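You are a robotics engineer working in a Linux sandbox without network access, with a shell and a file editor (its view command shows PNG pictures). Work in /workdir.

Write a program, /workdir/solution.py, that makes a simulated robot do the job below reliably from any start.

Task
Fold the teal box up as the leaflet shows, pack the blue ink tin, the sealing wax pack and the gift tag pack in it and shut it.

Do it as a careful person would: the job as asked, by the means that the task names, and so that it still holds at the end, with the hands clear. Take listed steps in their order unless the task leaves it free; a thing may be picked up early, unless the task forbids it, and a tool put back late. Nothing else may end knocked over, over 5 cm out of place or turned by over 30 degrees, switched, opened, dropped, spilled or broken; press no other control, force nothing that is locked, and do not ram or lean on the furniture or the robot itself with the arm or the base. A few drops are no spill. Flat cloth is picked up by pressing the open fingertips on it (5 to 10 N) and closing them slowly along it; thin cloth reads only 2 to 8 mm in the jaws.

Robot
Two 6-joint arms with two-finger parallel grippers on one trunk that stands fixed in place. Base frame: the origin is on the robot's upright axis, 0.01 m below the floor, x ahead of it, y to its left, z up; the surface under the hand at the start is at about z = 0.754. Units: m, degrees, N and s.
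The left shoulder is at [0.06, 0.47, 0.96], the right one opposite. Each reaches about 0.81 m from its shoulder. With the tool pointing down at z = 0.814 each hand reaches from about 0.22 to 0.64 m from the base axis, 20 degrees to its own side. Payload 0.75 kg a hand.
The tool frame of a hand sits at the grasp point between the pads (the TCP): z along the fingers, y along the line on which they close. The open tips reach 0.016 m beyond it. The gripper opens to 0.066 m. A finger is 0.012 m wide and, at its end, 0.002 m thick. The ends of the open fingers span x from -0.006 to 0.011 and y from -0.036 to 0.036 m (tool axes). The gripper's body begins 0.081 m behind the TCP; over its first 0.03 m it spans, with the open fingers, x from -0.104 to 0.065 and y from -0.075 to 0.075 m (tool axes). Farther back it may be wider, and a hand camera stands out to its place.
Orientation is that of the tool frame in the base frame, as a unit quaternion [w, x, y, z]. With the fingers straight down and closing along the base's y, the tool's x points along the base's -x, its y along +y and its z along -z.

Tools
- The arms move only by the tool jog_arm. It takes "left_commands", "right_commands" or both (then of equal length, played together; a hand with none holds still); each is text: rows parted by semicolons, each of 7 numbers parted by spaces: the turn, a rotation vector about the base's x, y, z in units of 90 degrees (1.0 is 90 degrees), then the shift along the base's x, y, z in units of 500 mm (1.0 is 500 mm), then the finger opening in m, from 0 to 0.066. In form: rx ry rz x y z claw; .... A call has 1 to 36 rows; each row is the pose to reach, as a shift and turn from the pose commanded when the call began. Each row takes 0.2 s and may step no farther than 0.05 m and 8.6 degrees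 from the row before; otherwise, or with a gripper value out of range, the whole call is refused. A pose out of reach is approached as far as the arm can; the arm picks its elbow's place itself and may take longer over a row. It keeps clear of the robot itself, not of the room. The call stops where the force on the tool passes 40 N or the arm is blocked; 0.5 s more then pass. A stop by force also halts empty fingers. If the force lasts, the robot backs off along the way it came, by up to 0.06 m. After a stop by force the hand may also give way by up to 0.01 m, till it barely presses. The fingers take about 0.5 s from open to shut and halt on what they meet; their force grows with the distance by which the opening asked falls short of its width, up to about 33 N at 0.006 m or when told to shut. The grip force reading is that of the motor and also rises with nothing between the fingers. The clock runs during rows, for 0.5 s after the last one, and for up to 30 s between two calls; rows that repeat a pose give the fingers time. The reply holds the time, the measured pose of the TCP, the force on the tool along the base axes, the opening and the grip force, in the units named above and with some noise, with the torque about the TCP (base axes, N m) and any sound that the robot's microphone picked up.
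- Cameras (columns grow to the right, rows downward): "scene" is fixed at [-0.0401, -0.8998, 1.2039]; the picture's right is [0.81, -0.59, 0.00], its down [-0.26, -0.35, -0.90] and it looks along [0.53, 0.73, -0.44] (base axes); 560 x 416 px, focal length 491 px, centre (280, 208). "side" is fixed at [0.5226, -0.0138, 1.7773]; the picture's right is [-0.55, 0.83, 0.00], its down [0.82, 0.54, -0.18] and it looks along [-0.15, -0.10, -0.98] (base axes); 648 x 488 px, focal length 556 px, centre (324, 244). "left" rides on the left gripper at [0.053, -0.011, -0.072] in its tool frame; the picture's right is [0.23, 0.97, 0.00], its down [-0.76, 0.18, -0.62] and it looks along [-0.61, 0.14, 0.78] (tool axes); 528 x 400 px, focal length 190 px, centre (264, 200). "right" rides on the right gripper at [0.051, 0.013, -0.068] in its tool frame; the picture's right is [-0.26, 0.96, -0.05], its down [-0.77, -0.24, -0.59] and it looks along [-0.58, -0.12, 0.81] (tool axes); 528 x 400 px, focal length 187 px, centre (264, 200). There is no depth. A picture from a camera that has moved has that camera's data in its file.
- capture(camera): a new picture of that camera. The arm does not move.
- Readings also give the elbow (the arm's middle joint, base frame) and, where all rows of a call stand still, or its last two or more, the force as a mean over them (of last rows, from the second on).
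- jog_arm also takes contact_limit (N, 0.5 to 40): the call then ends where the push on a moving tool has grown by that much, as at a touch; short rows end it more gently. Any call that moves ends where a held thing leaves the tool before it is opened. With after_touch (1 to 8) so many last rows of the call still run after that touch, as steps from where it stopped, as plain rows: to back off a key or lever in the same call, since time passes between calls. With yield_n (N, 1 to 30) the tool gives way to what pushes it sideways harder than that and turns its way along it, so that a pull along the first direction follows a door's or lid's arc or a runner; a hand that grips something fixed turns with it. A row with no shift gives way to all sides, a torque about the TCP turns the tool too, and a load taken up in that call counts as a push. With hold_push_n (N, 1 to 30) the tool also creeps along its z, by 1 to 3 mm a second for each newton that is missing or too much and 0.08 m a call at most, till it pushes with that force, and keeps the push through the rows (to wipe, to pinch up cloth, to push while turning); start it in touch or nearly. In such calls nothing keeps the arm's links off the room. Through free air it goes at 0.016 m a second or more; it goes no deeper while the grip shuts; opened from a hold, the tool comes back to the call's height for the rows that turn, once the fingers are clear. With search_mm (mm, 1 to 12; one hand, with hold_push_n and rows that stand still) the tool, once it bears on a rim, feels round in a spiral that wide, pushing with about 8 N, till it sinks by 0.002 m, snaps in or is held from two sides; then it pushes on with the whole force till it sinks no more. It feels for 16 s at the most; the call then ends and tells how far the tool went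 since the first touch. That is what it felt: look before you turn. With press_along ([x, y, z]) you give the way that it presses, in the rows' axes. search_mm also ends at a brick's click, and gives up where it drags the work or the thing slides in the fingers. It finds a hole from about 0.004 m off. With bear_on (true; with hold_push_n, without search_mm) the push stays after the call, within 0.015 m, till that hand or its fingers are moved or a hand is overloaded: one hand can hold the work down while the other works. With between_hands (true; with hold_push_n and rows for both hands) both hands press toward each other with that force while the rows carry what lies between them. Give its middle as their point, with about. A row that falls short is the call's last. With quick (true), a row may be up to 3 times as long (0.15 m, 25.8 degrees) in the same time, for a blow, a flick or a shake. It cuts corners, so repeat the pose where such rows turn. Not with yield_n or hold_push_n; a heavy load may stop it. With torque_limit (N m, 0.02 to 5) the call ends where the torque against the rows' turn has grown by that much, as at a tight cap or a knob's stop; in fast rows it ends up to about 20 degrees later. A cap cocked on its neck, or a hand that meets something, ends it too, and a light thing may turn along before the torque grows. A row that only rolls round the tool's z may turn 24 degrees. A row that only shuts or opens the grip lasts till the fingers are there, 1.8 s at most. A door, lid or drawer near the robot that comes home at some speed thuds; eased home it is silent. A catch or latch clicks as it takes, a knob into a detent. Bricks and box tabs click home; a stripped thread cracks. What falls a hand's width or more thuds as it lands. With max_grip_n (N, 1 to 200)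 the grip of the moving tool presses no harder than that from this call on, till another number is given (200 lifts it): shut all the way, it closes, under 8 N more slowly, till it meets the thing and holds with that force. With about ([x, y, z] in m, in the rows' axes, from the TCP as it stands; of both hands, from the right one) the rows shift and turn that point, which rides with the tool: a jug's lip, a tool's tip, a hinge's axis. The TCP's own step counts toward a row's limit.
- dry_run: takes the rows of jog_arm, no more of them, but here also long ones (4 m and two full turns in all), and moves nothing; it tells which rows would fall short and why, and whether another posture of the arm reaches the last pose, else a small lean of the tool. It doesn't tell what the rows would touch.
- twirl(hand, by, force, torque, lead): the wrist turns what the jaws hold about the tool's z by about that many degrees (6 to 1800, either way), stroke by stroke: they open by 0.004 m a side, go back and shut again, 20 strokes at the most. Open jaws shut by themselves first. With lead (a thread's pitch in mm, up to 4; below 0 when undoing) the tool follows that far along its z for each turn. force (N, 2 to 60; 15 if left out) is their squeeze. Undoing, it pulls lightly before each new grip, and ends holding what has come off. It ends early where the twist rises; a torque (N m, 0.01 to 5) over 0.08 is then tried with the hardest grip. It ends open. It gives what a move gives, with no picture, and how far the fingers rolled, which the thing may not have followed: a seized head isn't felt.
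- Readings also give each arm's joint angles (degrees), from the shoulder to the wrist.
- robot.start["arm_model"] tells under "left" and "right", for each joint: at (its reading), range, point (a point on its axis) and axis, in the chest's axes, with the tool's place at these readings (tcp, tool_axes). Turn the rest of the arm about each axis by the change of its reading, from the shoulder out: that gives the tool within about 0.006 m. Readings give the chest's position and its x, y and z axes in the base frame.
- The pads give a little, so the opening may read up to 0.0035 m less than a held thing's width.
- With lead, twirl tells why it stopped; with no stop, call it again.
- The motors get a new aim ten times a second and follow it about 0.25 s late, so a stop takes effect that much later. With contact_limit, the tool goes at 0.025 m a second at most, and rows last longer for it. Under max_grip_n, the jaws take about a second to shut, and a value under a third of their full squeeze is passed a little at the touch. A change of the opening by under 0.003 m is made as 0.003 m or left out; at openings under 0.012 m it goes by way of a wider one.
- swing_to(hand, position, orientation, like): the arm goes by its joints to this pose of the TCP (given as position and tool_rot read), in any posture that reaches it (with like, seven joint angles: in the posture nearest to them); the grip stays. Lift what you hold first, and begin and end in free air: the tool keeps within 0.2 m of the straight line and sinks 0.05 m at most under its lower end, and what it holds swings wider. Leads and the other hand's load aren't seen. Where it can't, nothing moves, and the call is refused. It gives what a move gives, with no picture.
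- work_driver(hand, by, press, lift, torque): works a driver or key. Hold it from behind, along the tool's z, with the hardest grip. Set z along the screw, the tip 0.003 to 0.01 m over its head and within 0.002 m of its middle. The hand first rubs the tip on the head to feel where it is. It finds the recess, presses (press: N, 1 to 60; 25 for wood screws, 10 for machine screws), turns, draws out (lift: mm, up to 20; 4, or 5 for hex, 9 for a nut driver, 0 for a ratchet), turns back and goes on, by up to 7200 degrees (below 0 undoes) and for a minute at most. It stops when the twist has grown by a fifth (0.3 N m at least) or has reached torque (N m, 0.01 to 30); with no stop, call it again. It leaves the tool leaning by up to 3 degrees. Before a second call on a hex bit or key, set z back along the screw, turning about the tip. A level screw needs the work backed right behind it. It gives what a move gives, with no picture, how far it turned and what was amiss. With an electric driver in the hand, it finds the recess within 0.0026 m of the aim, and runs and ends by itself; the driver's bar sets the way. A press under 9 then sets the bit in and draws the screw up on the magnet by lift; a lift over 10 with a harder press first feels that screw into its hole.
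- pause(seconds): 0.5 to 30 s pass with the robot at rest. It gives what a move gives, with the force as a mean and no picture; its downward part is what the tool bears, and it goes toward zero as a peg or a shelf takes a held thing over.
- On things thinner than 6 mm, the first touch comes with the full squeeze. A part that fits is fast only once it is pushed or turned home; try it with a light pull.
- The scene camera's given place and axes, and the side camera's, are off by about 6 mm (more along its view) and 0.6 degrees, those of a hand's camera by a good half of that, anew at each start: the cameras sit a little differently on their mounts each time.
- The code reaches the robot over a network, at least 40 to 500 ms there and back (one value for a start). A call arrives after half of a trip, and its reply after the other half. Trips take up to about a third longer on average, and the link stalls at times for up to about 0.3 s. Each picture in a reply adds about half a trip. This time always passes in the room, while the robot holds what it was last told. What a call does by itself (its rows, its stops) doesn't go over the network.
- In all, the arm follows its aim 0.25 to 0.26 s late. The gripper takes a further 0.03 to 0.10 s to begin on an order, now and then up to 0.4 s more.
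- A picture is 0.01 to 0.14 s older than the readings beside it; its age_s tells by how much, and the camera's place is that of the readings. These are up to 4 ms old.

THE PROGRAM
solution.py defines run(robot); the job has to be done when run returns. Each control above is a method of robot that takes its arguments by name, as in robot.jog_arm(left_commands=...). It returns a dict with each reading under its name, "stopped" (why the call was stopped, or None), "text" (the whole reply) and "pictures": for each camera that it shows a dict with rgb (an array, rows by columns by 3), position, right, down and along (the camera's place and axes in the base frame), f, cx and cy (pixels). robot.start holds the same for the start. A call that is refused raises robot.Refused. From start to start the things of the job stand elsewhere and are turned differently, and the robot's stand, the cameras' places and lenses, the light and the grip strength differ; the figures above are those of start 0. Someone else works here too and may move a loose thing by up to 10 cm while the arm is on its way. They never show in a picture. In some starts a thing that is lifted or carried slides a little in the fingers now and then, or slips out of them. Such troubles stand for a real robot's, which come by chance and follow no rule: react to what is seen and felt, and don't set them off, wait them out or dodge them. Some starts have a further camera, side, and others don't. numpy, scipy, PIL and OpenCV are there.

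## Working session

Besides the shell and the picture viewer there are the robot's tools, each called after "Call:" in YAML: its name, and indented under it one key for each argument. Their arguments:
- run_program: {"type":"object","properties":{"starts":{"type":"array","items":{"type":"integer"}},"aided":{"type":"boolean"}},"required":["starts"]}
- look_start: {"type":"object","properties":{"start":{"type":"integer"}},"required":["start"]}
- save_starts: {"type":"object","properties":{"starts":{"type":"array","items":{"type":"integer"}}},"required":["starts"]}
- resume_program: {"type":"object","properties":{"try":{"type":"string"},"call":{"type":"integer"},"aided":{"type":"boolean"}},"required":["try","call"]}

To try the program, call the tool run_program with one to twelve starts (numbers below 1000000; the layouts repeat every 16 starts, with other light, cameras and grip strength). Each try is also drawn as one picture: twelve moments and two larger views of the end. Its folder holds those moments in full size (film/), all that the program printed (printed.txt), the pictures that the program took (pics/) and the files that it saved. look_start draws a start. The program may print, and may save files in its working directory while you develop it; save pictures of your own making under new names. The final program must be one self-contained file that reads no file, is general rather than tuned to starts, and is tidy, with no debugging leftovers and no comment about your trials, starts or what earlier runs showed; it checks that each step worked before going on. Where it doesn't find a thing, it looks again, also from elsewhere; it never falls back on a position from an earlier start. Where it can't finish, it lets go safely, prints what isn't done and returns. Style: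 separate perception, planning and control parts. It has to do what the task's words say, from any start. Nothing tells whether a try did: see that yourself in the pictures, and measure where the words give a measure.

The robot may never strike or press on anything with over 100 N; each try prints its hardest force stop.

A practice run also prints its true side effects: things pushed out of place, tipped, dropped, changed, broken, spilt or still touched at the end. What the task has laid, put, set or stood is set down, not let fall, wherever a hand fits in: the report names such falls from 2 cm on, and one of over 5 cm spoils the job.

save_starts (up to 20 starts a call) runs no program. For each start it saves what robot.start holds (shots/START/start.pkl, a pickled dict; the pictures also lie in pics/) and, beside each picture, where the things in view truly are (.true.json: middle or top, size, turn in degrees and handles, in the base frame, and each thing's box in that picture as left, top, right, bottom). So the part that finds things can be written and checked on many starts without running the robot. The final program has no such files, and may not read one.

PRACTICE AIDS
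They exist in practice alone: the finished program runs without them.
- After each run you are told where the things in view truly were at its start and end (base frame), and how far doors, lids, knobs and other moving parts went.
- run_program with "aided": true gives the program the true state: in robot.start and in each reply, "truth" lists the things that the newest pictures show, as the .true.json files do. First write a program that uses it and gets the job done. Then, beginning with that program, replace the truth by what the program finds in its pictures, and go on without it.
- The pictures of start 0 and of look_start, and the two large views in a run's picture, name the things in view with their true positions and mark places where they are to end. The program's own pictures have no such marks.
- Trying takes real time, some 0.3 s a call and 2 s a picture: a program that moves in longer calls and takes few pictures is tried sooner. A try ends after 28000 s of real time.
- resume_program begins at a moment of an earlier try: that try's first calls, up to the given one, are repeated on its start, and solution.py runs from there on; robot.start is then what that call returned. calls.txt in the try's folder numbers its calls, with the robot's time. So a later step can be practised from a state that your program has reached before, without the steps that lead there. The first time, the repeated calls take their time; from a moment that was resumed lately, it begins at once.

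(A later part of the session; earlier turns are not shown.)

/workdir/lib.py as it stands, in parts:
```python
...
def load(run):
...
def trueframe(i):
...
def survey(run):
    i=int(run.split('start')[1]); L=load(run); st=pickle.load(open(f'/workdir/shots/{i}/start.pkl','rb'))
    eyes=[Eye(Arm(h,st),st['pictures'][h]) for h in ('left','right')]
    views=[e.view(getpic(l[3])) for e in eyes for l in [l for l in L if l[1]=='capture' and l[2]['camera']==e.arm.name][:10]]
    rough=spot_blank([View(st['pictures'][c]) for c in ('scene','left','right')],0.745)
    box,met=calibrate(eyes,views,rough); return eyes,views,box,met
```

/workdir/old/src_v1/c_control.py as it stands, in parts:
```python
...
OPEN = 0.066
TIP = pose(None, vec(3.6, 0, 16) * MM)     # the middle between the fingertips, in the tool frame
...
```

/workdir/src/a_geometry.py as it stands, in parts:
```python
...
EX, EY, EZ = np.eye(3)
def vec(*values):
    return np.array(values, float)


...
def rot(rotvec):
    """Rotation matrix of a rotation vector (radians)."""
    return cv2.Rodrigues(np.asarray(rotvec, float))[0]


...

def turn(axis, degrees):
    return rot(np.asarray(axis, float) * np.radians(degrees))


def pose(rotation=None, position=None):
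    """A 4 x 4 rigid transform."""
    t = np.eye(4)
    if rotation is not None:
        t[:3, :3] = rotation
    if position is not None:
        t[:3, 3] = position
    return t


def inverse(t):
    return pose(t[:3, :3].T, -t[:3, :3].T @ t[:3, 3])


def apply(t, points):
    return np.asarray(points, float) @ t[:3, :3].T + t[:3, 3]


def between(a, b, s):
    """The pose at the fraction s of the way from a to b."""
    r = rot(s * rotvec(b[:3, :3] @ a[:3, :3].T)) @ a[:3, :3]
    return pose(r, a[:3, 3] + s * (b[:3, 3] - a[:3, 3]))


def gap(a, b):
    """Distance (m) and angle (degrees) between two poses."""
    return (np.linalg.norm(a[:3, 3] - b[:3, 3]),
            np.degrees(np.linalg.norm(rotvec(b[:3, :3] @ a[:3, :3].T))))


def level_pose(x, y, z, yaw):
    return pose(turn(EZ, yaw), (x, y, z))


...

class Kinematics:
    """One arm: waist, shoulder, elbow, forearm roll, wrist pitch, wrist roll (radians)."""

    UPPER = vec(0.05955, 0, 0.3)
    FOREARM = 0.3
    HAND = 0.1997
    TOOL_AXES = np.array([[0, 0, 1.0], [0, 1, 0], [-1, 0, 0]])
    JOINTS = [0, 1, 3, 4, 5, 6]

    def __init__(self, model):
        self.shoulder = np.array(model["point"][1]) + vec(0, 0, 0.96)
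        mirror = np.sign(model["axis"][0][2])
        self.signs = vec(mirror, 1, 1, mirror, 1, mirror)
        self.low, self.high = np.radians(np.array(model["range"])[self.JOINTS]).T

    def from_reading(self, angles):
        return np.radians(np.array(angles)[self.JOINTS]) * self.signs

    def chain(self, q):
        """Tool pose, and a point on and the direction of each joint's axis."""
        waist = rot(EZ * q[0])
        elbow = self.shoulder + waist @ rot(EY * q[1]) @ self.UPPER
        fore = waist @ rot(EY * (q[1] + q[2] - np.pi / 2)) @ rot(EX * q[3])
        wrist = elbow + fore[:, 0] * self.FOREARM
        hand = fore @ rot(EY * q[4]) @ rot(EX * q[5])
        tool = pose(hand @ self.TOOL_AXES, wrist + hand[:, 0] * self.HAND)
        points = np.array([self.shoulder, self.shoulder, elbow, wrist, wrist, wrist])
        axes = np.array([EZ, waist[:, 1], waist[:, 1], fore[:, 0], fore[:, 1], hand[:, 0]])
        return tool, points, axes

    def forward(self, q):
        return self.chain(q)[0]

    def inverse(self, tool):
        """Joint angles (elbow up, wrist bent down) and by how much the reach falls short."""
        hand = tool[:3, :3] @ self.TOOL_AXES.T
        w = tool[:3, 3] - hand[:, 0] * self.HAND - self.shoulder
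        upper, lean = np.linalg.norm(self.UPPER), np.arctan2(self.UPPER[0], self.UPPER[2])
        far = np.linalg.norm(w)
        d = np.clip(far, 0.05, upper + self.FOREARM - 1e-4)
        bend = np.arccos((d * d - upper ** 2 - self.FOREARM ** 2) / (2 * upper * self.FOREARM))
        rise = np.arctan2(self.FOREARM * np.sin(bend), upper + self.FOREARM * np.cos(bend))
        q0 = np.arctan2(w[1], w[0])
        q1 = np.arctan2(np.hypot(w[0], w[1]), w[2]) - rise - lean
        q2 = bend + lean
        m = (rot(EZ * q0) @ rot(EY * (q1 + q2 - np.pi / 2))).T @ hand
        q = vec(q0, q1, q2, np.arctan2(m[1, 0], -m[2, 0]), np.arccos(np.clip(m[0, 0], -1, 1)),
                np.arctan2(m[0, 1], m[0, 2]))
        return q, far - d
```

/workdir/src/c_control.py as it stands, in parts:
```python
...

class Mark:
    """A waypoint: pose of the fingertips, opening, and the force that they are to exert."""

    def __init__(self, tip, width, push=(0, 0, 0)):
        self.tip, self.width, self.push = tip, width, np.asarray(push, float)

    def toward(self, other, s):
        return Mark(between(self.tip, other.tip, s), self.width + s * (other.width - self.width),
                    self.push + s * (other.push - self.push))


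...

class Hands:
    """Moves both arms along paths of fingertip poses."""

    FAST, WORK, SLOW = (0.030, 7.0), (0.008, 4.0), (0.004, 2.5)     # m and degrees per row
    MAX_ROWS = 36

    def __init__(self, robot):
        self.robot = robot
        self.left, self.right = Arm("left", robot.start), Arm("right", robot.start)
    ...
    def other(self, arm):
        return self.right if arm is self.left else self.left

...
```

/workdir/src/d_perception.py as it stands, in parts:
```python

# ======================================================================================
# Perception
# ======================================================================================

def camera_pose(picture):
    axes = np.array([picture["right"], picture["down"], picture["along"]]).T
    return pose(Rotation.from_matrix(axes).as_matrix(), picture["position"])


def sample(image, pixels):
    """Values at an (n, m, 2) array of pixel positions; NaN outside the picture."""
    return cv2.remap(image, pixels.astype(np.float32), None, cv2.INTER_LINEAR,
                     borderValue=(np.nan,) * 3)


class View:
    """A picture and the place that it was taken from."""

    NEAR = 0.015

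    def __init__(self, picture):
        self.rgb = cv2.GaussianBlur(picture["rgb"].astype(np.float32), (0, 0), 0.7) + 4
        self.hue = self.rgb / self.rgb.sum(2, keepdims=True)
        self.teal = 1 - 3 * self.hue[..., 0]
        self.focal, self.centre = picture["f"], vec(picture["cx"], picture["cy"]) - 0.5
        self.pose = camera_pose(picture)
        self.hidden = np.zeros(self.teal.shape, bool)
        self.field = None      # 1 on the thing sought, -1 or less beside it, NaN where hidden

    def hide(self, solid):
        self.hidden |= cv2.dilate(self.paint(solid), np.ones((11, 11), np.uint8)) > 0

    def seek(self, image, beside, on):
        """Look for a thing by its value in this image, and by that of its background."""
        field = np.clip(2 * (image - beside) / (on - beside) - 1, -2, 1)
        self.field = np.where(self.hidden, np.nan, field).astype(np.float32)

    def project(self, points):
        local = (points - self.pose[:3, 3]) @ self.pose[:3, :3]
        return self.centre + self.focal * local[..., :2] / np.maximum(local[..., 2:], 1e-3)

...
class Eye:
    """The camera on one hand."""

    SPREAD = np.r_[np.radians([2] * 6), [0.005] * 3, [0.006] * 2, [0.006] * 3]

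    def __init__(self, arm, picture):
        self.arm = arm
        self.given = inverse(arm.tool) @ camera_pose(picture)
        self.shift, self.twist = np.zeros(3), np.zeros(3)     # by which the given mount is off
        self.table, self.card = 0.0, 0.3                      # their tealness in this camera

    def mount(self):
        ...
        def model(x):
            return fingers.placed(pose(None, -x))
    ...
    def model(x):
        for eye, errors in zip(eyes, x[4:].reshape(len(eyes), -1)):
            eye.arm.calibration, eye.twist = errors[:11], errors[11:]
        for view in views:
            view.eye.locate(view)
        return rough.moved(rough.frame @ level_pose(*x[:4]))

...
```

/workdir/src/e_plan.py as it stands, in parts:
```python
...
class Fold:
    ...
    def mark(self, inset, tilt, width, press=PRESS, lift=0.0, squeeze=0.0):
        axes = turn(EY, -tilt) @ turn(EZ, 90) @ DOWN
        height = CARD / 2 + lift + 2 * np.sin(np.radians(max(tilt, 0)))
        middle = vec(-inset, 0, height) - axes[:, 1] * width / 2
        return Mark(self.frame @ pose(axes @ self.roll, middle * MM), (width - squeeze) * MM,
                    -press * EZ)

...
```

View /workdir/tmp/all_scene.png

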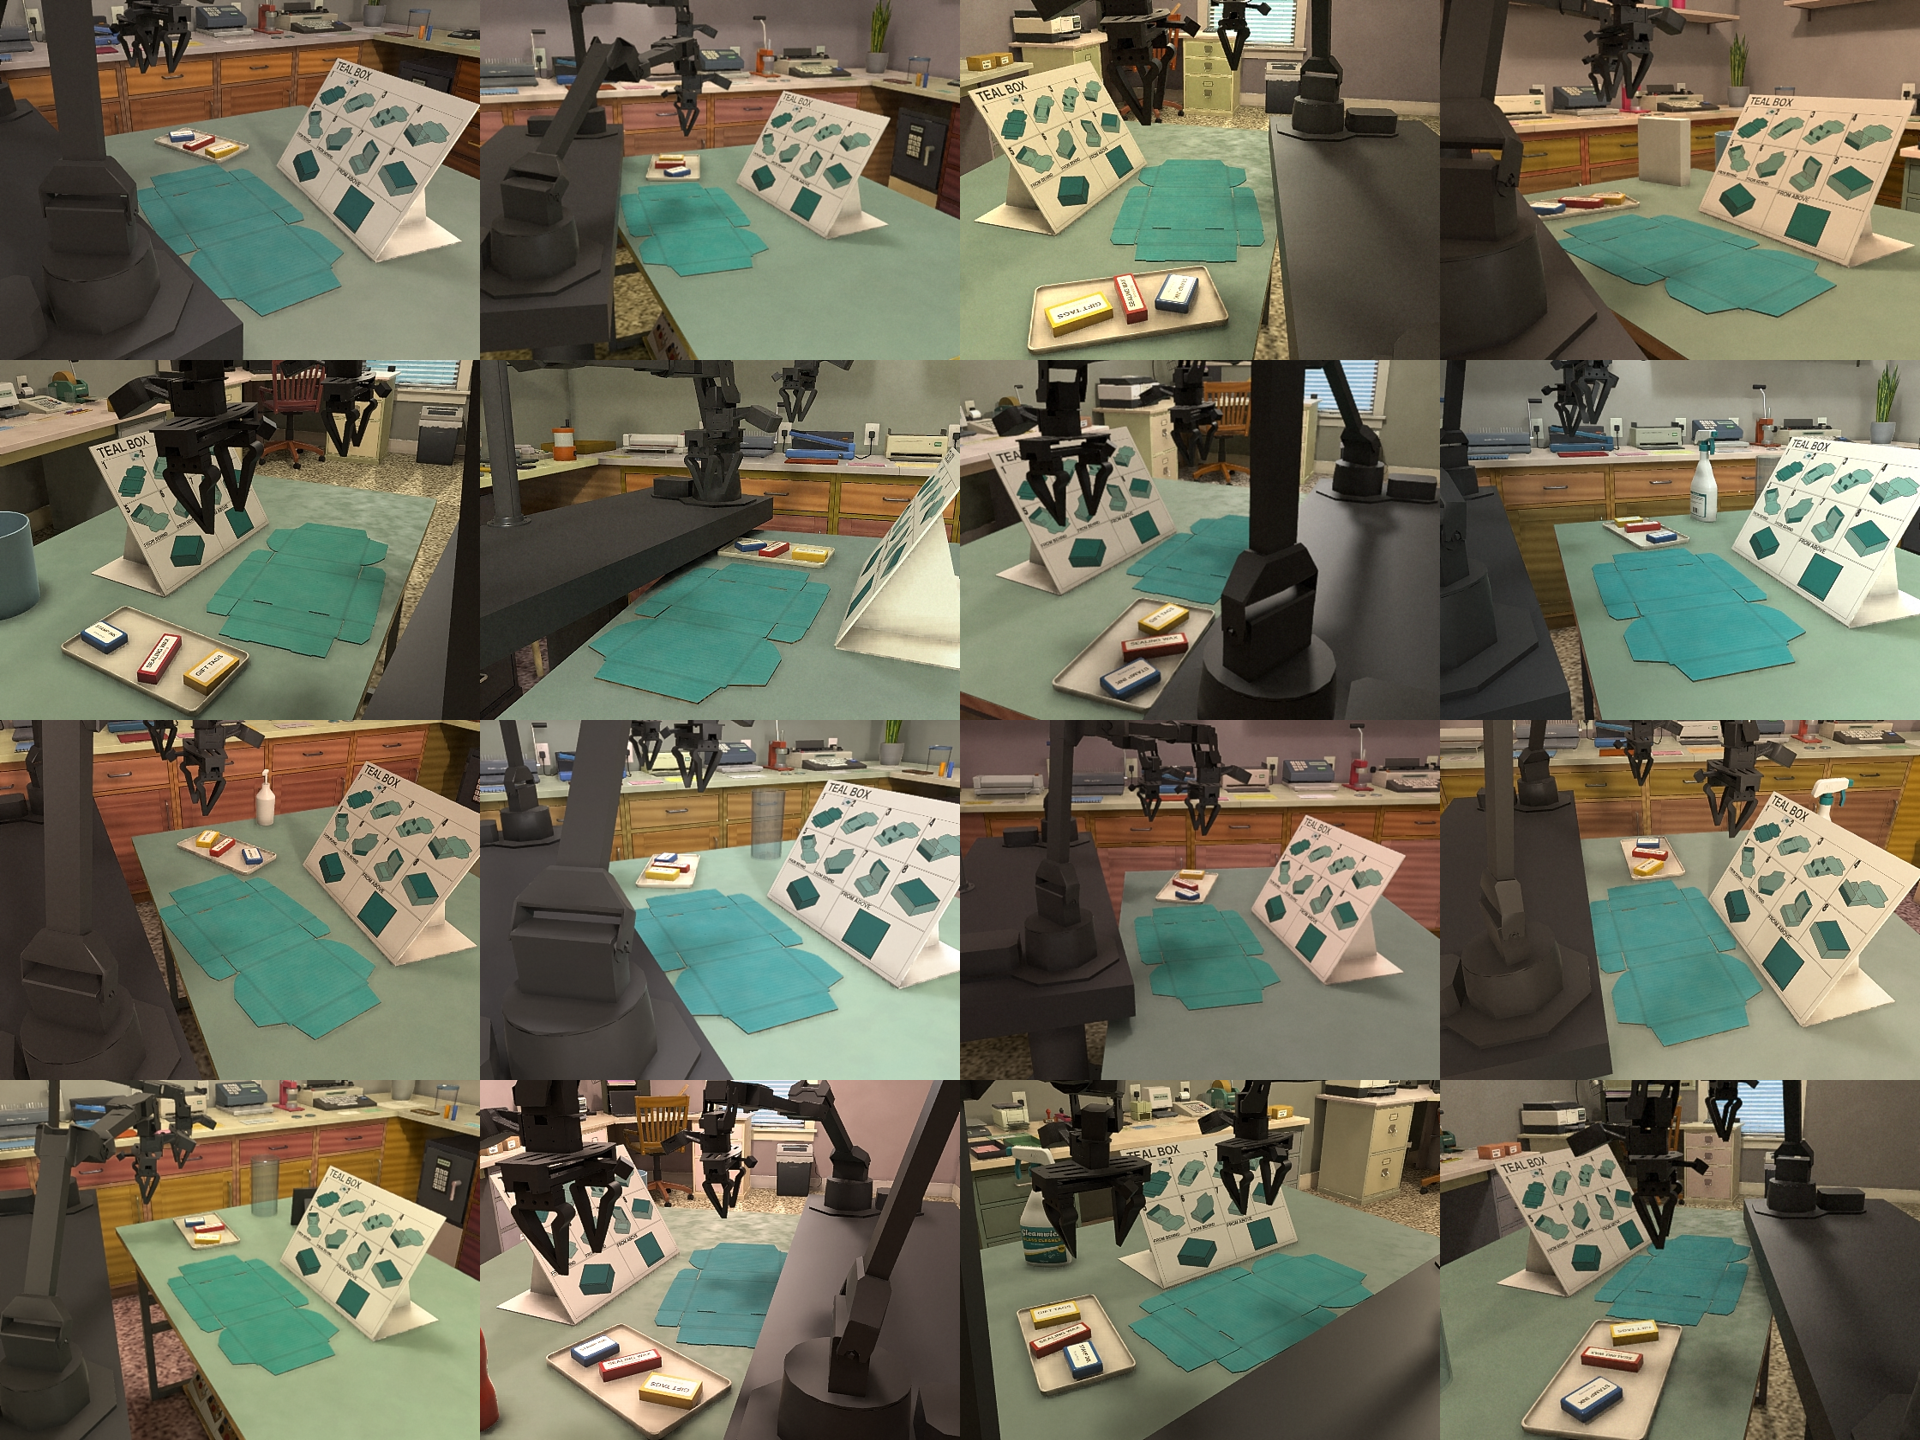

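```bash
cd /workdir && ls runs/036_start1 | head; for r in 031 032 036 042 045; do echo "== $r"; f=$(ls runs/${r}_start1/*.py 2>/dev/null | head -1); [ -n "$f" ] && awk '/^def run/{p=1} p' $f | tail -14; cut -c1-170 runs/${r}_start1/printed.txt | head -24; done; cat exp/e13.py
```

```text
calls.txt
film
film.png
log.pkl
pics
printed.txt
solution.py
state_691.4.pkl
state_730.9.pkl
== 031
def run(robot):
    d=Dev(robot); H=d.H; R=d.R; L=d.L; P=d.P
    H.swing(R,R.tip); d.look()
    pin(d,L,0,110,25); d.look(); ear(d,R,'far','back'); ear(d,R,'near','back'); unpin(d,L); d.mark('back ears')
277  LS=85 RS=79 LFE=-7 LBE=-7 LW=98 | box 0 0 0.0  | l e 2 -1 1 w60 g0 F -1 1 0 | r e 1 1 2 w66 g0 F 1 0 -3
280   | box 1 -2 0.0  | l e -1 -1 -1 w49 g0 F -7 8 32 | r e 1 1 2 w66 g0 F 0 -1 -3
flip 0 [np.float64(-54.0), np.float64(103.0), np.float64(125.0), np.float64(-77.0)]
285 grip LS=88 | box 0 0 0.0  | r e -1 -1 -1 w2 g33 F -1 1 9
288 far back ear 0 LBE=-1 | box 0 0 0.0  | r e -0 -1 -1 w2 g33 F 5 3 -4
289 far back ear 15 LBE=14 | box 0 0 0.0  | r e -1 -1 -1 w2 g33 F 6 3 -4
290 far back ear 30 LBE=29 | box 0 0 0.0  | r e -1 -1 -2 w2 g33 F 5 3 -3
293 far back ear 45 LBE=45 | box 0 0 0.0  | r e -1 -1 -2 w2 g33 F 2 1 -4
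294 far back ear 60 LS=90 LBE=59 | box 0 0 0.0  | r e -2 -1 -2 w2 g33 F 2 1 -4
295 far back ear 75 LBE=75 | box 0 0 0.0  | r e -2 -0 -2 w2 g33 F -7 -5 2
298 far back ear 90 LBE=90 | box 0 0 0.0  | r e -2 -0 -2 w2 g33 F -6 -5 1
299 far back ear 105 LBE=105 | box 0 0 0.0  | r e -1 -0 -1 w2 g33 F -6 -6 0
300 far back ear 120 LBE=120 | box 0 0 0.0 tilt 1 | r e -2 0 -1 w2 g33 F -5 -5 0
303 far back ear 135 LBE=134 | box 0 0 0.0 tilt 1 | r e -1 0 -1 w2 g33 F -5 -5 0
304 far back ear 155 LS=88 LBE=151 | box 0 0 0.0  | r e -3 -0 -1 w2 g33 F -7 -7 2
308   rest LS=85 LBE=90 | box 0 0 0.0  | r e 0 1 0 w25 g0 F 1 2 -3
flip 1 [np.float64(-36.0), np.float64(178.0), np.float64(144.0), np.float64(-2.0)]
313 grip RS=87 RBE=-2 RW=94 | box -0 -1 -0.3  | r e 3 -2 -1 w2 g33 F 3 -1 0
316 near back ear 0 RS=89 RBE=-0 | box -0 -1 -0.3  | r e 1 -2 -1 w2 g33 F -4 -4 2
317 near back ear 15 RBE=14 | box -0 -1 -0.3 tilt 1 | r e 1 -2 -0 w2 g33 F -2 -2 -1
318 near back ear 30 RBE=29 | box -0 -1 -0.4 tilt 1 | r e 2 -2 0 w2 g33 F -3 -5 1
321 near back ear 45 RBE=44 | box -0 -1 -0.4 tilt 1 | r e 2 -1 1 w2 g33 F -2 -3 -0
322 near back ear 60 RBE=59 | box -0 -1 -0.4 tilt 1 | r e 3 -1 0 w2 g33 F -2 -3 -1
323 near back ear 75 RBE=74 | box -0 -1 -0.4 tilt 1 | r e 3 -0 0 w2 g33 F -1 -3 -0
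== 032
def run(robot):
    d=Dev(robot); H=d.H; R=d.R; L=d.L; P=d.P
    d.look(); H.swing(R,P(0,-200,90,90).tip); H.move(L,P(0,165,80,-90,0,25,60),speed=H.FAST)
    drag(d,0.365,-0.165,0)
    pin(d,L,-20,172,35,F=15); d.look(); ear(d,R,'far','front'); unpin(d,L,20); pin(d,L,20,172,35,F=15,top=20); ear(d,R,'near','front'); unpin(d,L); 
    H.swing(R,P(0,-60,100,90).tip); d.mark('ears')
339  LS=85 RS=81 LFE=-7 LBE=90 RBE=92 RW=94 | box 0 0 0.0  | l e -2 -0 -7 w49 g0 F -0 0 -3 | r e 1 -1 -1 w26 g0 F 1 2 -4
345 dragged LW=98 FL=92 | box 12 7 -1.8  | l e -2 -1 -9 w60 g0 F 0 0 -4 | r e -0 0 -0 w60 g0 F -0 2 -5
349   | box 1 -3 -0.3  | l e 1 -0 -0 w50 g0 F -4 5 27 | r e 2 0 1 w60 g0 F -1 -1 -3
355 far front ear flip 1 LFE=146 FW=-2 WT=2 IW=2 BW=-2 | box -0 0 -0.0 tilt 2 | r e -3 5 -1 w4 g33 F -8 -4 1
359   rest LFE=87 IW=0 BW=0 | box -0 0 -0.0  | r e 1 0 0 w25 g0 F 0 -0 -3
368 near front ear flip 0 RS=88 RFE=146 FW=4 WT=-0 BW=-2 | box -30 -4 -6.4 tilt 4 | r e -16 8 -1 w2 g33 F -2 8 -3
372   rest RS=81 RFE=87 FW=-0 | box -28 -5 -5.8  | r e -2 2 -1 w25 g0 F 0 1 -4
MARK ears call 375 t 626.0
== 036
def run(robot):
    d=Dev(robot); H=d.H; R=d.R; L=d.L; P=d.P
    d.look(); unpin(d,R); pin(d,L,0,112,25,F=18); d.look(); rock(d,R,'far',-25,81.6,44)
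    pin(d,R,0,-15,-28,F=22,w=10,yaw=-90); d.look(); d.mark('pinned')
    if d.box.angles['front wall']>12: front(d,L,R); d.mark('front')
388  LS=85 RS=81 LFE=87 RFE=87 LBE=90 RBE=92 | box 0 0 0.0  | l e 0 2 -1 w50 g0 F 5 -6 -0 | r e -0 -0 0 w10 g0 F -1 1 24
393   | box 0 0 0.0  | l e -1 1 -0 w50 g0 F 0 2 26 | r e 1 0 1 w10 g0 F -1 1 -4
400 rocked LS=88 FW=42 BW=-2 LW=97 | box 0 21 0.1 tilt 42 | r e -1 -6 -4 w2 g33 F -12 -15 -2
404 down LS=90 FW=21 | box 2 1 0.4 tilt 4 | r e -0 1 4 w2 g32 F 6 6 -1
406 rest LS=86 BW=0 | box 2 1 0.4  | r e 1 0 1 w30 g0 F 0 1 -4
410   | box 0 0 -0.0  | r e -4 -2 0 w9 g0 F -6 -4 28
MARK pinned call 411 t 691.4
417 up LFE=89 FW=83 WT=7 IW=6 | box 0 0 -0.0  | l e 3 2 -1 w10 g0 F -4 7 2
418 rho 15 LFE=91 RFE=91 FW=90 WT=9 | box 0 0 -0.0  | l e 3 1 1 w66 g0 F -4 8 3
419 rho 30 LFE=105 RFE=97 WT=14 IW=12 | box 0 0 -0.0  | l e 8 3 1 w66 g0 F -3 9 3
422 rho 45 LFE=108 RFE=99 WT=26 | box 0 0 -0.0  | l e 8 4 3 w66 g0 F -3 9 4
423 rho 60 WT=40 | box 0 0 -0.0  | l e 8 2 4 w66 g0 F -3 9 6
424 rho 75 WT=44 IW=24 | box -0 -0 0.0  | l e 8 2 5 w66 g0 F -5 10 8
428 outer IW=28 | box -0 -0 0.0  | l e 9 1 6 w52 g0 F -5 10 6
430 unpinned LFE=105 WT=46 | box -0 -1 0.0  | l e 8 -0 6 w53 g1 F -2 7 5
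431 rho 95 LFE=102 WT=50 IW=34 | box -1 -4 0.0  | l e 8 -4 10 w47 g2 F -1 6 6
432 rho 110 RS=84 LFE=96 WT=57 IW=38 | box -1 -3 0.0  | l e 7 -4 11 w42 g3 F -2 6 7
433 rho 125 RFE=96 WT=52 IW=58 | box -1 -3 0.0  | l e 7 -4 12 w37 g1 F -4 7 8
436 rho 137 LFE=91 RFE=91 FW=89 WT=51 IW=77 | box -1 -4 0.2  | l e 7 -3 11 w30 g6 F -3 8 7
437 w 26 LFE=89 RFE=89 IW=89 | box -1 -6 -0.2  | l e 5 -5 11 w28 g2 F 0 2 5
438 w 18 RS=86 IW=104 | box -3 -5 -0.3  | l e 3 -5 10 w19 g13 F 7 -13 2
439 w 12 WT=53 IW=112 | box -4 -2 -0.1  | l e 2 -3 11 w14 g13 F 3 -5 0
443 w 10 LS=88 RS=88 FW=90 WT=59 IW=121 | box -4 -4 -0.3 tilt 1 | l e 3 -3 10 w8 g22 F 5 -11 3
448 rest LS=86 LFE=87 RFE=87 FW=52 WT=31 IW=66 | box -5 -2 -0.5  | l e 1 0 1 w29 g2 F -0 -2 -4
== 042
def run(robot):
    d=Dev(robot); H=d.H; R=d.R; L=d.L; P=d.P; d.only=[L]
    d.look()
    M=lambda z,F=0,x=0:P(x,77,z,-90,0,0,40,F=(0,0,-F))
    H.swing(L,M(85).tip); H.move(L,M(85),M(60)); d.look('over',('left','side'),False)
    for F in (3,6,10,15,20): H.move(L,M(57,F)); d.look('F %d'%F,(),False)
    H.wait(5)
    H.move(L,M(57),M(100)); d.look('rest',('left','scene','side')); d.mark('front')
479  LS=89 RS=88 RFE=90 LBE=89 RBE=91 FW=90 WT=75 IW=104 LW=97 | box 0 0 0.0  | l e 3 1 0 w30 g0 F 1 -1 -3
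483 over  | box 0 0 0.0  | l e 1 0 -1 w40 g0 F 1 0 1
484 F 3 WT=80 IW=99 | box 0 0 0.0  | l e 0 0 -0 w40 g0 F -4 9 7
485 F 6  | box 0 0 0.0  | l e 0 0 -0 w40 g0 F 1 0 11 heard: click, click
486 F 10  | box 0 0 0.0  | l e 0 -0 -0 w40 g0 F -1 4 15
487 F 15  | box 0 0 0.0  | l e 0 -0 -0 w40 g0 F 5 -6 19
488 F 20 WT=85 IW=95 | box 0 0 0.0  | l e 0 0 -1 w40 g0 F 0 3 21
493 rest WT=88 IW=91 | box 0 0 0.0  | l e -0 -0 0 w40 g0 F 1 -1 -3
MARK front call 494 t 803.2
== 045
    d=Dev(robot); H=d.H; R=d.R; L=d.L; P=d.P; d.only=[L]
    d.look(); H.swing(R,P(0,-250,120,0).tip)
    G=hold(d,L,1); d.look(); liftlid(d,R,58); d.mark('held')
    T=lambda y,z:P(0,y,z,-90,0,40,50)
    H.move(R,Mark(pose(None,vec(0,-.08,.05))@R.tip,.05))
    shut(d,R,L); d.mark('half')
    H.move(R,LM(d,lidspot(91,62,115),32)); d.look('62',('left','scene'),False)
    H.move(L,G(32,0),G(32,20),G(60,20),G(130,20))
    H.move(R,LM(d,lidspot(91,68,110),30)); d.look('68',('left','scene'),False)
    H.move(L,T(100,85),T(80,85),T(66,82)); d.look('tuck',('left','scene'),False); d.mark('tuck')
    H.together({L:[T(70,68)],R:[LM(d,lidspot(91,78,110),30)]}); d.look('78',('left','scene'),False)
    H.move(L,T(100,80),T(160,110)); 
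    for r,F in ((83,0),(90,0),(90,5),(90,12)): H.move(R,LM(d,lidspot(90,r,110),30,F)); d.look('r %d'%r,(),False)
    H.move(R,LM(d,lidspot(91,90,110),30),LM(d,lidspot(91,30,130),40)); d.look('end',('left','right','scene','side')); d.mark('end')
495  LS=89 RS=89 LBE=89 RBE=91 FW=90 WT=88 IW=91 LW=97 RW=95 | box 0 0 0.0  | l e -0 -1 2 w40 g0 F 0 -0 -3
499  FL=92 | box 1 0 -0.2  | l e 0 -3 6 w2 g33 F 1 -1 13
506 lid up BW=51 LID=10 FL=86 | box -1 -0 -0.1  | r e -1 3 -2 w2 g33 F -4 -4 -3
508 rest BW=14 LID=-1 FL=88 | box -1 -0 -0.1  | r e 0 -1 -0 w30 g0 F 1 -1 -4
MARK held call 509 t 828.0
515 up BW=83 LID=9 | box 0 0 -0.1  | r e 2 -1 2 w48 g0 F -3 -2 0 | l e -0 -4 5 w2 g33 F -1 -0 14
516 r 15 BW=90 LID=15 | box 0 0 -0.1  | r e 2 -2 1 w48 g0 F -3 -5 0 | l e -0 -4 5 w2 g33 F -0 1 13
517 r 30 LID=30 | box 0 0 -0.1  | r e 3 -1 1 w48 g0 F -4 -5 1 | l e -0 -4 5 w2 g32 F 0 1 14
518 r 45 LID=45 | box -0 0 -0.2  | r e 3 -1 1 w49 g0 F -3 -5 1 | l e -0 -4 5 w2 g33 F -1 -0 14
MARK half call 519 t 848.5
522 62 LBE=90 LID=53 FL=86 | box 2 5 -1.4  | r e 5 3 20 w50 g3 F -10 -18 24 | l e 3 -1 5 w2 g33 F 1 4 13
526 68 LID=66 FL=32 | box -0 11 -1.4  | r e 2 2 3 w48 g0 F -3 -4 3 | l e -1 0 0 w20 g0 F 6 -6 -2
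529 tuck LID=72 FL=68 | box -10 -17 0.0  | r e 2 1 2 w48 g0 F -2 -4 1 | l e 2 1 -1 w51 g0 F -5 7 2
MARK tuck call 530 t 863.8
533 78 LID=82 FL=50 | box -10 -17 -0.2  | r e 2 1 0 w48 g0 F -3 -5 4 | l e -1 -0 -1 w51 g0 F 0 -2 2
535 r 83 LID=85 FL=46 | box -9 -17 -0.3  | r e 2 1 2 w48 g0 F 2 1 4 | l e -0 1 -0 w51 g0 F 4 -4 -4
536 r 90 LID=88 FL=4 | box -8 -15 -0.6  | r e 3 2 7 w49 g0 F -0 -4 12 | l e -0 1 -0 w51 g0 F 3 -5 -3
537 r 90 FL=2 | box -8 -15 -0.4  | r e 3 2 7 w49 g0 F 1 -4 19 | l e -0 1 -0 w51 g0 F 3 -4 -3
538 r 90 FL=-5 | box -8 -15 -0.4  | r e 3 2 7 w48 g0 F -0 -2 21 | l e -0 1 -0 w51 g0 F 4 -4 -4
543 end RBE=88 BW=74 LID=56 FL=16 | box -10 -13 0.0  | r e 0 -0 -0 w48 g0 F 4 4 -2 | l e -0 1 -0 w51 g0 F 4 -4 -3
MARK end call 544 t 879.8
def run(robot):
    d=Dev(robot); H=d.H; R=d.R; L=d.L; P=d.P
    fold(d,R,'near wing',88,168); fold(d,R,'near side',78,142,20); d.mark('near')
    fold(d,R,'lid flap',88,168)
    fold(d,R,'far wing',88,168); fold(d,R,'far side',78,142,-20); 
    d.mark('sides')
    pin(d,L,0,110,25); ear(d,R,'far','back'); d.mark('ear1'); ear(d,R,'near','back'); unpin(d,L); d.mark('back ears')
    pin(d,R,0,-110,-20); ear(d,L,'far','front'); ear(d,L,'near','front'); unpin(d,R); d.mark('ears')
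```

```bash
cd /workdir && cut -c1-150 runs/029_start1/printed.txt | head -60; cut -c1-170 runs/043_start1/printed.txt
```

```text
82 pinch near wing RS=15 LW=15 RW=62 FL=16 | box -0 0 -0.0  | r e -9 1 -1 w41 g10 F -11 -3 29
85   rest RW=30 | box 8 1 1.1  | r e -0 -1 -0 w66 g0 F 0 0 -4
90 fold near wing RW=106 | box -0 -0 -0.2  | r e 0 0 -1 w37 g0 F -4 -1 22
93   rest RW=54 | box 0 0 0.0  | r e 1 -1 -0 w66 g0 F 1 -1 -4
98 fold near wing RW=116 | box -0 0 0.3  | r e -6 -1 -0 w16 g4 F -10 -3 27
101   rest RW=61 | box 6 1 0.2  | r e 1 -1 0 w66 g0 F 1 -2 -5
106 fold near wing RW=158 | box 0 0 -0.0  | r e -4 -0 1 w17 g16 F 2 1 18
110   rest RW=95 | box 1 1 0.1  | r e 1 -2 -1 w66 g0 F 6 2 -3
119 pinch near side RS=61 | box -0 0 0.2  | r e -9 -1 -1 w47 g13 F -10 -8 24
122   rest RS=28 | box 7 1 -0.2  | r e 1 -0 -1 w66 g0 F -0 1 -2
127 fold near side RS=98 | box 2 0 -0.1  | r e -4 -1 -2 w36 g0 F -8 -7 25
130   rest RS=50 | box 5 1 -0.3  | r e 1 -0 0 w66 g0 F -1 -0 -3
135 fold near side RS=121 | box -2 0 0.1  | r e -2 -1 -1 w20 g0 F -7 -5 25
138   rest RS=63 | box 2 1 0.1  | r e 1 1 -0 w66 g0 F 1 -1 -4
143 fold near side RS=138 RFE=-8 RBE=-8 | box 0 0 0.0  | r e -5 -1 -1 w24 g0 F -9 -7 24
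148   rest RS=133 RFE=-1 RBE=-1 | box -1 0 0.3  | r e -0 -1 -4 w32 g2 F -6 -5 1 stopped in row 3 (right hand): the force on the tool passed its limit 
MARK near call 150 t 248.5
159 pinch lid flap FL=57 | box 9 2 0.0  | r e -4 -10 -2 w40 g12 F -8 -7 21 stopped in row 8 (right hand): the force on the tool passed its limit at 42
162   rest FL=26 | box 8 10 0.8  | r e -0 -1 -1 w66 g0 F 0 -0 -4
167 fold lid flap FL=102 | box -0 -0 0.0  | r e -0 0 -2 w38 g0 F -2 -2 22
170   rest FL=54 | box -0 1 0.3  | r e -0 -0 1 w66 g0 F -0 2 -4
175 fold lid flap FL=121 | box 0 -0 -0.3  | r e -1 -5 -1 w16 g5 F -6 -6 24
178   rest FL=64 | box -1 6 -0.0  | r e 0 1 -0 w66 g0 F -0 1 -4
183 fold lid flap FL=156 | box -0 -1 -0.0  | r e -1 -6 1 w18 g22 F -0 -2 16
187   rest FL=92 | box 0 0 -0.0  | r e 1 1 -0 w64 g0 F 0 1 -3
196 pinch far wing LW=56 | box -6 1 -2.0  | r e 0 -3 -2 w40 g11 F 8 0 13
199   rest LW=25 | box -7 1 -2.1  | r e 1 -0 0 w66 g0 F 1 1 -4
204 fold far wing LW=100 | box -2 -0 -0.0  | r e 0 0 -2 w39 g0 F 1 1 21
207   rest LW=52 | box -3 -1 -0.0  | r e 0 1 0 w66 g0 F -0 0 -5
212 fold far wing LW=111 | box -4 0 -1.0  | r e 1 -2 -1 w16 g2 F 7 2 10
215   rest LW=59 | box -7 1 -1.2  | r e 1 2 1 w66 g0 F 1 1 -3
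220 fold far wing LW=163 | box -1 -1 -0.3  | r e 1 -1 0 w16 g11 F -7 -4 23
224   rest LW=98 | box -1 -1 0.0  | r e -1 2 1 w64 g0 F 0 0 -3
233 pinch far side LS=7 RS=80 | box -2 -1 -0.6  | r e -3 -1 -4 w45 g0 F 4 5 16
236   rest  | box -3 -1 -0.6  | r e 0 -0 1 w65 g0 F 2 1 -4
244 pinch far side LS=49 | box -8 -2 -1.6  | r e 2 -3 -2 w50 g12 F 7 6 15
247   rest LS=21 | box -10 -2 -1.3  | r e 1 -1 1 w66 g0 F 1 0 -4
252 fold far side LS=72 | box -10 -1 0.3  | r e 4 -4 1 w45 g10 F 6 2 20
255   rest LS=37 | box -11 -2 0.3  | r e 2 -2 1 w66 g0 F -0 1 -4
260 fold far side LS=111 | box -0 -0 -0.1  | r e 2 -1 -1 w32 g0 F 4 3 20
263   rest LS=59 | box -3 -1 0.6  | r e -1 1 0 w66 g0 F 0 1 -4
269 fold far side LS=142 LFE=-16 LBE=-16 | box 1 -1 0.1  | r e 2 -2 -1 w23 g4 F 5 5 14 stopped in row 13 (right hand): the held thing left the tool; t
273   rest LS=85 LFE=-7 LBE=-7 | box -3 -0 0.6  | r e 3 6 10 w66 g0 F 2 2 -3
MARK sides call 275 t 473.2
281 far back ear 90 LBE=1 | box 1 -2 -0.2  | r e 2 6 10 w36 g0 F -5 -5 2
285   end  | box 1 -2 -0.2  | r e 3 3 9 w18 g0 F -5 -5 2
289   rest  | box 1 -2 -0.2  | r e 3 6 9 w45 g0 F -0 0 -4
MARK ear1 call 290 t 499.4
294 near back ear 90 RS=83 RBE=4 | box 0 0 -0.0  | r e 2 4 9 w35 g0 F -2 -5 1
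298   end  | box 0 0 -0.0  | r e 2 6 10 w18 g0 F -2 -6 1
302   rest RS=80 | box 0 0 -0.0  | r e 4 5 9 w44 g0 F 1 1 -4
MARK back ears call 304 t 524.9
311 far front ear 90 LS=80 | box 0 -0 0.1  | l e -16 18 9 w36 g0 F -5 5 2 left hand out of reach, : row 5 (row 5: joint 2 at its end (1 is at the shou
315   end  | box 0 -0 0.1  | l e -40 46 -12 w18 g0 F -3 4 1
319   rest  | box 0 -0 0.1  | l e -16 19 -9 w45 g0 F 0 -0 -4
323 near front ear 90 RS=124 RFE=5 RBE=-0 FW=-3 | box 1 -1 -0.4 tilt 1 | l e -5 0 -1 w35 g0 F -6 11 3
327   end RS=107 RFE=2 FW=-0 | box 1 -1 -0.4  | l e -3 0 0 w18 g0 F -4 11 2
331   rest RS=80 RFE=3 | box 5 1 -2.1  | l e -1 -1 1 w45 g0 F -1 -1 -4
MARK ears call 333 t 577.4
412  LS=85 RS=81 LFE=86 RFE=86 LBE=90 RBE=92 FW=21 | box 0 0 -0.0  | l e -0 1 -2 w50 g0 F 4 -5 -3 | r e -4 -2 0 w9 g0 F -4 -3 27
418 up LFE=89 RFE=88 FW=85 WT=6 IW=5 | box -0 -0 0.0  | l e 4 1 0 w10 g0 F -3 6 2
419 z 85 LFE=93 RFE=92 FW=91 WT=10 IW=9 | box -0 -0 0.0  | l e 3 -0 2 w66 g0 F 0 3 3
420 z 81 LFE=118 RFE=103 WT=17 IW=12 | box -0 -0 0.0  | l e 7 4 -0 w65 g0 F -4 10 5
421 z 72 LS=82 RFE=109 FW=93 WT=33 | box -0 -0 0.0  | l e 7 1 3 w66 g2 F -3 7 7
422 z 63 LFE=106 RFE=103 WT=49 | box -0 -0 0.0  | l e 6 -0 5 w66 g1 F -1 2 9
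423 z 55 LFE=103 WT=57 IW=15 | box -0 -0 0.0  | l e 6 -2 9 w66 g1 F -1 5 14
428 in LS=84 RS=84 LFE=106 RFE=106 WT=62 IW=21 | box -0 -0 0.0  | l e 10 3 6 w66 g1 F -3 10 8
429 outer IW=24 | box -0 -0 0.0  | l e 10 2 6 w61 g1 F -1 8 8
431 unpinned FW=92 WT=64 | box -0 -0 0.0  | l e 9 2 4 w61 g1 F -0 7 6
432 rho 110 LS=86 RS=86 IW=32 | box -0 -7 0.4  | l e 9 -3 12 w53 g1 F -1 7 11
434 rho 125 LFE=102 RFE=103 WT=57 IW=50 | box -0 -6 0.4  | l e 9 -6 15 w44 g2 F -2 6 12 stopped in row 3 (left hand): the held thing left the tool; the commanded pose is 
435 rho 140 LS=89 RS=89 LFE=89 RFE=89 FW=88 WT=86 IW=54 | box -5 -2 0.7  | l e 1 -2 1 w36 g1 F -3 7 4
436 rho 152 WT=93 IW=61 | box -6 -3 0.4  | l e 0 -2 1 w27 g2 F -5 9 4
437 sq 88.9 91.0 71.3 WT=91 IW=71 | box -7 2 0.0  | l e -0 -4 4 w20 g32 F 3 -8 -1
MARK closed call 438 t 727.1
439 tilt 90.4 72.2 108.0 FW=90 WT=72 IW=108 | box -6 0 -0.3  | l e 1 0 2 w9 g33 F -4 9 9
440 open 89.7 74.3 104.6 WT=74 IW=105 | box -6 2 -0.3  | l e 0 3 0 w16 g0 F 6 -11 -3
441 sq 89.7 77.3 103.0 WT=77 IW=103 BW=-2 | box -6 4 0.0 tilt 2 | l e -0 4 -0 w8 g32 F 4 -9 -1
442 tilt 90.4 80.2 100.2 WT=80 IW=100 BW=0 | box -5 2 -0.3  | l e 1 2 -1 w9 g33 F -3 11 6 heard: click, click
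443 open 89.6 79.5 99.6  | box -5 3 -0.3  | l e 0 2 1 w15 g0 F 6 -12 -3
444 sq 89.6 80.3 100.1 BW=-2 | box -6 3 -0.3 tilt 2 | l e -0 3 -0 w8 g33 F 4 -8 0
445 tilt 90.4 81.0 99.5 BW=0 | box -4 2 -0.3  | l e 2 3 -0 w9 g33 F -2 6 8
446 open 89.5 80.2 98.9  | box -4 4 -0.1  | l e 1 3 0 w15 g0 F 5 -11 -3
447 sq 89.6 80.8 99.6 BW=-2 | box -4 4 0.0 tilt 2 | l e -0 3 -0 w8 g33 F 4 -7 -0
452 rest BW=-0 LW=97 | box -4 4 0.0  | l e 0 2 1 w60 g0 F 1 -1 -4
MARK front call 453 t 749.2
```

```bash
cd /workdir && cp -r src old/src_v2 && python3 - <<'E'
import re
p='src/a_geometry.py'; s=open(p).read()
a=s.index('def turn(axis'); b=s.index('def between')
s=s[:a]+'''def turn(axis, degrees):
    """Rotation about a unit axis. Like most helpers here, it also takes stacks of values."""
    x, y, z = axis
    k = np.array([[0, -z, y], [z, 0, -x], [-y, x, 0]])
    angle = np.radians(degrees)[..., None, None]
    return np.eye(3) + np.sin(angle) * k + (1 - np.cos(angle)) * (k @ k)


def pose(rotation=None, position=None):
    """A 4 x 4 rigid transform."""
    t = np.zeros((np.shape(rotation)[:-2] or np.shape(position)[:-1]) + (4, 4)) + np.eye(4)
    if rotation is not None:
        t[..., :3, :3] = rotation
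    if position is not None:
        t[..., :3, 3] = position
    return t


def shift(offset):
    return pose(None, offset)


def inverse(t):
    return np.linalg.inv(t)


def apply(t, points):
    """Points taken through a transform, or through each of a stack of them."""
    offset = t[..., :3, 3] if np.ndim(points) == 1 else t[..., None, :3, 3]
    return points @ t[..., :3, :3].swapaxes(-1, -2) + offset


'''+s[b:]
s=s.replace('''    return pose(turn(EZ, yaw), (x, y, z))''','''    return pose(turn(EZ, yaw), np.stack(np.broadcast_arrays(x, y, z), -1))''')
a=s.index('class Kinematics')
s=s[:a]+'''class Kinematics:
    """One arm: waist, shoulder, elbow, forearm roll, wrist pitch, wrist roll (degrees)."""

    UPPER = vec(0.05955, 0, 0.3)
    FOREARM = 0.3
    HAND = 0.1997
    TOOL_AXES = np.array([[0, 0, 1.0], [0, 1, 0], [-1, 0, 0]])
    JOINTS = [0, 1, 3, 4, 5, 6]

    def __init__(self, model):
        self.shoulder = np.array(model["point"][1]) + vec(0, 0, 0.96)
        self.low, self.high = np.array(model["range"])[self.JOINTS].T

    def chain(self, q):
        """Tool pose, and a point on and the direction of each joint's axis."""
        q = np.moveaxis(q, -1, 0)
        waist = turn(EZ, q[0])
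        elbow = self.shoulder + waist @ turn(EY, q[1]) @ self.UPPER
        fore = waist @ turn(EY, q[1] + q[2] - 90) @ turn(EX, q[3])
        wrist = elbow + fore @ EX * self.FOREARM
        hand = fore @ turn(EY, q[4]) @ turn(EX, q[5])
        shoulder = np.zeros_like(elbow) + self.shoulder
        return (pose(hand @ self.TOOL_AXES, wrist + hand @ EX * self.HAND),
                np.stack([shoulder, shoulder, elbow, wrist, wrist, wrist], -2),
                np.stack([waist @ EZ, waist @ EY, waist @ EY, fore @ EX, fore @ EY, hand @ EX], -2))

    def forward(self, q):
        return self.chain(q)[0]

    def inverse(self, tool):
        """Joint angles with the elbow up and the wrist bent down."""
        hand = tool[..., :3, :3] @ self.TOOL_AXES.T
        x, y, z = np.moveaxis(tool[..., :3, 3] - hand @ EX * self.HAND - self.shoulder, -1, 0)
        upper, lean = np.linalg.norm(self.UPPER), np.arctan2(self.UPPER[0], self.UPPER[2])
        far = np.clip(np.sqrt(x * x + y * y + z * z), 0.05, upper + self.FOREARM - 1e-4)
        bend = np.arccos((far ** 2 - upper ** 2 - self.FOREARM ** 2) / (2 * upper * self.FOREARM))
        rise = np.arctan2(self.FOREARM * np.sin(bend), upper + self.FOREARM * np.cos(bend))
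        q = np.degrees([np.arctan2(y, x), np.arctan2(np.hypot(x, y), z) - rise - lean, bend + lean])
        m = turn(EY, 90 - q[1] - q[2]) @ turn(EZ, -q[0]) @ hand
        wrist = np.degrees([np.arctan2(m[..., 1, 0], -m[..., 2, 0]),
                            np.arccos(np.clip(m[..., 0, 0], -1, 1)),
                            np.arctan2(m[..., 0, 1], m[..., 0, 2])])
        return np.stack([*q, *wrist], -1)

'''
open(p,'w').write(s)

p='src/c_control.py'; s=open(p).read()
a=s.index('class Mark'); b=s.index('class Hands')
s='''

# ======================================================================================
# Control
# ======================================================================================

class Unfinished(Exception):
    """A step of the job could not be done."""


class Stopped(Exception):
    """A move was cut short; the hand now rests where it had got to."""


class Mark:
    """A waypoint: pose of the fingertips, opening, and the force that they bear down with."""

    def __init__(self, tip, width=OPEN, press=0.0):
        self.tip, self.width, self.press = tip, width, press

    def toward(self, other, s):
        return Mark(between(self.tip, other.tip, s), self.width + s * (other.width - self.width),
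                    self.press + s * (other.press - self.press))

    def moved(self, t):
        return Mark(t @ self.tip, self.width, self.press)

    def raised(self, height):
        return Mark(shift(height * EZ) @ self.tip, self.width)

    def opened(self, width):
        return Mark(self.tip, width, self.press)

    def pressed(self, press):
        return Mark(self.tip, self.width, press)


class Arm:
    """What is known of one arm: its calibration, its readings and its last command.

    All poses that come in or go out are true poses of the fingertips' middle.
    """

    SAG = vec(0, 0, 0.85, 0, 0, 0)                           # degrees per metre of lever
    STIFFNESS = np.radians([175, 245, 250, 60, 100, 20])     # N m per degree

    def __init__(self, name, start):
        self.name = name
        self.kin = Kinematics(start["arm_model"][name])
        self.side = np.sign(self.kin.shoulder[1])
        self.calibration = np.zeros(11)    # joint offsets, shift and tilt of the base
        self.sense = np.zeros(6)           # which way each joint last moved, -1 to 1
        self.read(start)
        self.command = self.tool
        self.goal, self.goal_q = Mark(self.tip), self.q

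    def read(self, reply):
        w, x, y, z = reply[self.name + "_tool_rot"]
        self.tool = pose(Rotation.from_quat([x, y, z, w]).as_matrix(),
                         reply[self.name + "_position"])
        self.q = self.kin.inverse(self.tool)
        self.opening = reply[self.name + "_width"]
        self.force = np.array(reply[self.name + "_contact_force"])

    def levers(self, q, point=vec(0, 0, -0.1)):
        """The lever about each joint of a weight at that point of the hand."""
        tool, points, axes = self.kin.chain(q)
        arm = apply(tool, point)[..., None, :] - points
        return axes[..., 1] * arm[..., 0] - axes[..., 0] * arm[..., 1]

    def base(self):
        r = rot(np.append(self.calibration[9:11], 0))
        return pose(r, self.kin.shoulder - r @ self.kin.shoulder + self.calibration[6:9])

    def true_tool(self, q):
        return self.base() @ self.kin.forward(q + self.calibration[:6] + self.SAG * self.levers(q))

    def ideal_tool(self, tip):
        return inverse(self.base()) @ tip @ inverse(TIP)

    def joints_for(self, tip):
        """The motor angles that put the fingertips there."""
        q = self.kin.inverse(self.ideal_tool(tip))
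        return q - self.calibration[:6] - self.SAG * self.levers(q)

    @property
    def tip(self):
        return self.true_tool(self.q) @ TIP

    def lag(self, q):
        """Where the soft joints rest against their aim: (mean, half width of the dead band)."""
        g = self.levers(q)
        shoulder, elbow = 4.95 * g[1] - 2.05 * g[2] - g[4], 2.0 * g[2] - 0.5 * g[4]
        return (vec(0, 0.05 + 0.61 * shoulder, elbow, 5 * g[3], 4 * g[4], 0),
                vec(0.28, 0.05 + 0.39 * shoulder, 0.15 + 0.65 * elbow, 0.15, 0.12, 0.35))

    def loaded_joints(self, mark):
        """The motor angles for a waypoint, with the joints wound up to give its force."""
        q = self.joints_for(mark.tip)
        return q + mark.press * self.levers(q, TIP[:3, 3]) / self.STIFFNESS

    def aim(self, mark):
        """The pose to command so that the fingertips come to rest at the waypoint."""
        q = self.loaded_joints(mark)
        self.sense = np.clip(self.sense + (q - self.goal_q) / 0.08, -1, 1)
        self.goal, self.goal_q = mark, q
        mean, friction = self.lag(q)
        return self.kin.forward(q - mean + self.sense * friction)


'''+s[b:]
open(p,'w').write(s)
p='src/d_perception.py'; s=open(p).read()
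s=s.replace("np.r_[np.radians([2] * 6), [0.005] * 3","np.r_[[2] * 6, [0.005] * 3")
open(p,'w').write(s)
E
grep -h "left the tool" -r runs/043_start1/printed.txt | head -1; ./py - <<'E'
from lib import *
seen=set()
for r in ('043_start1','029_start1'):
  for n,name,kw,rep,note in load(r):
    if rep.get('stopped') and rep['stopped'][:30] not in seen: seen.add(rep['stopped'][:30]); print(r,n,rep['stopped'],'\n', [l for l in rep['text'].split('\n') if 'stopped' in l])
import time; t=time.time()
e,v,b,m=survey('049_start13'); print(time.time()-t,m,(inverse(trueframe(13)[0])@b.frame)[:3,3]*1000,e[0].arm.calibration,e[0].arm.kin.low,e[0].arm.kin.high,e[1].arm.kin.low,e[1].arm.kin.high)
E
```

```text
434 rho 125 LFE=102 RFE=103 WT=57 IW=50 | box -0 -6 0.4  | l e 9 -6 15 w44 g2 F -2 6 12 stopped in row 3 (left hand): the held thing left the tool; the commanded pose is now the measured onet: 721.5
043_start1 22 stopped in row 3 (left hand): the held thing left the tool; the commanded pose is now the measured one 
 ['stopped in row 3 (left hand): the held thing left the tool; the commanded pose is now the measured one']
029_start1 71 stopped in row 3 (right hand): the force on the tool passed its limit at 40 N (the readings are from after the stop); the commanded pose is now the measured one 
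 ['stopped in row 3 (right hand): the force on the tool passed its limit at 40 N (the readings are from after the stop); the commanded pose is now the measured one']
029_start1 72 stopped (right hand): the held thing left the tool; the commanded pose is now the measured one 
 ['stopped (right hand): the held thing left the tool; the commanded pose is now the measured one']
029_start1 78 stopped in row 8 (right hand): the force on the tool passed its limit at 42 N (the readings are from after the stop); the commanded pose is now the measured one 
 ['stopped in row 8 (right hand): the force on the tool passed its limit at 42 N (the readings are from after the stop); the commanded pose is now the measured one']
029_start1 192 stopped in row 13 (right hand): the held thing left the tool; the commanded pose is now the measured one 
 ['stopped in row 13 (right hand): the held thing left the tool; the commanded pose is now the measured one']Traceback (most recent call last):
  File "<stdin>", line 7, in <module>
  File "/workdir/lib.py", line 36, in survey
    views=[e.view(getpic(l[3])) for e in eyes for l in [l for l in L if l[1]=='capture' and l[2]['camera']==e.arm.name][:10]]
           ~~~~~~^^^^^^^^^^^^^^
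  File "/workdir/src/d_perception.py", line 208, in view
    return self.prepare(view)
           ~~~~~~~~~~~~^^^^^^
  File "/workdir/src/d_perception.py", line 214, in prepare
    self.locate(view)
    ~~~~~~~~~~~^^^^^^
  File "/workdir/src/d_perception.py", line 218, in locate
    view.pose = self.arm.true_tool(view.q) @ self.mount()
                ~~~~~~~~~~~~~~~~~~^^^^^^^^
  File "/workdir/src/c_control.py", line 76, in true_tool
    return self.base() @ self.kin.forward(q + self.calibration[:6] + self.SAG * self.levers(q))
                                                                                ~~~~~~~~~~~^^^
  File "/workdir/src/c_control.py", line 67, in levers
    tool, points, axes = self.kin.chain(q)
                         ~~~~~~~~~~~~~~^^^
  File "/workdir/src/a_geometry.py", line 142, in chain
    q = np.moveaxis(q, -1, 0)
    source = normalize_axis_tuple(source, a.ndim, 'source')
    axis = tuple(normalize_axis_index(ax, ndim, argname) for ax in axis)
    axis = tuple(normalize_axis_index(ax, ndim, argname) for ax in axis)
                 ~~~~~~~~~~~~~~~~~~~~^^^^^^^^^^^^^^^^^^^
numpy.exceptions.AxisError: source: axis -1 is out of bounds for array of dimension 0
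```

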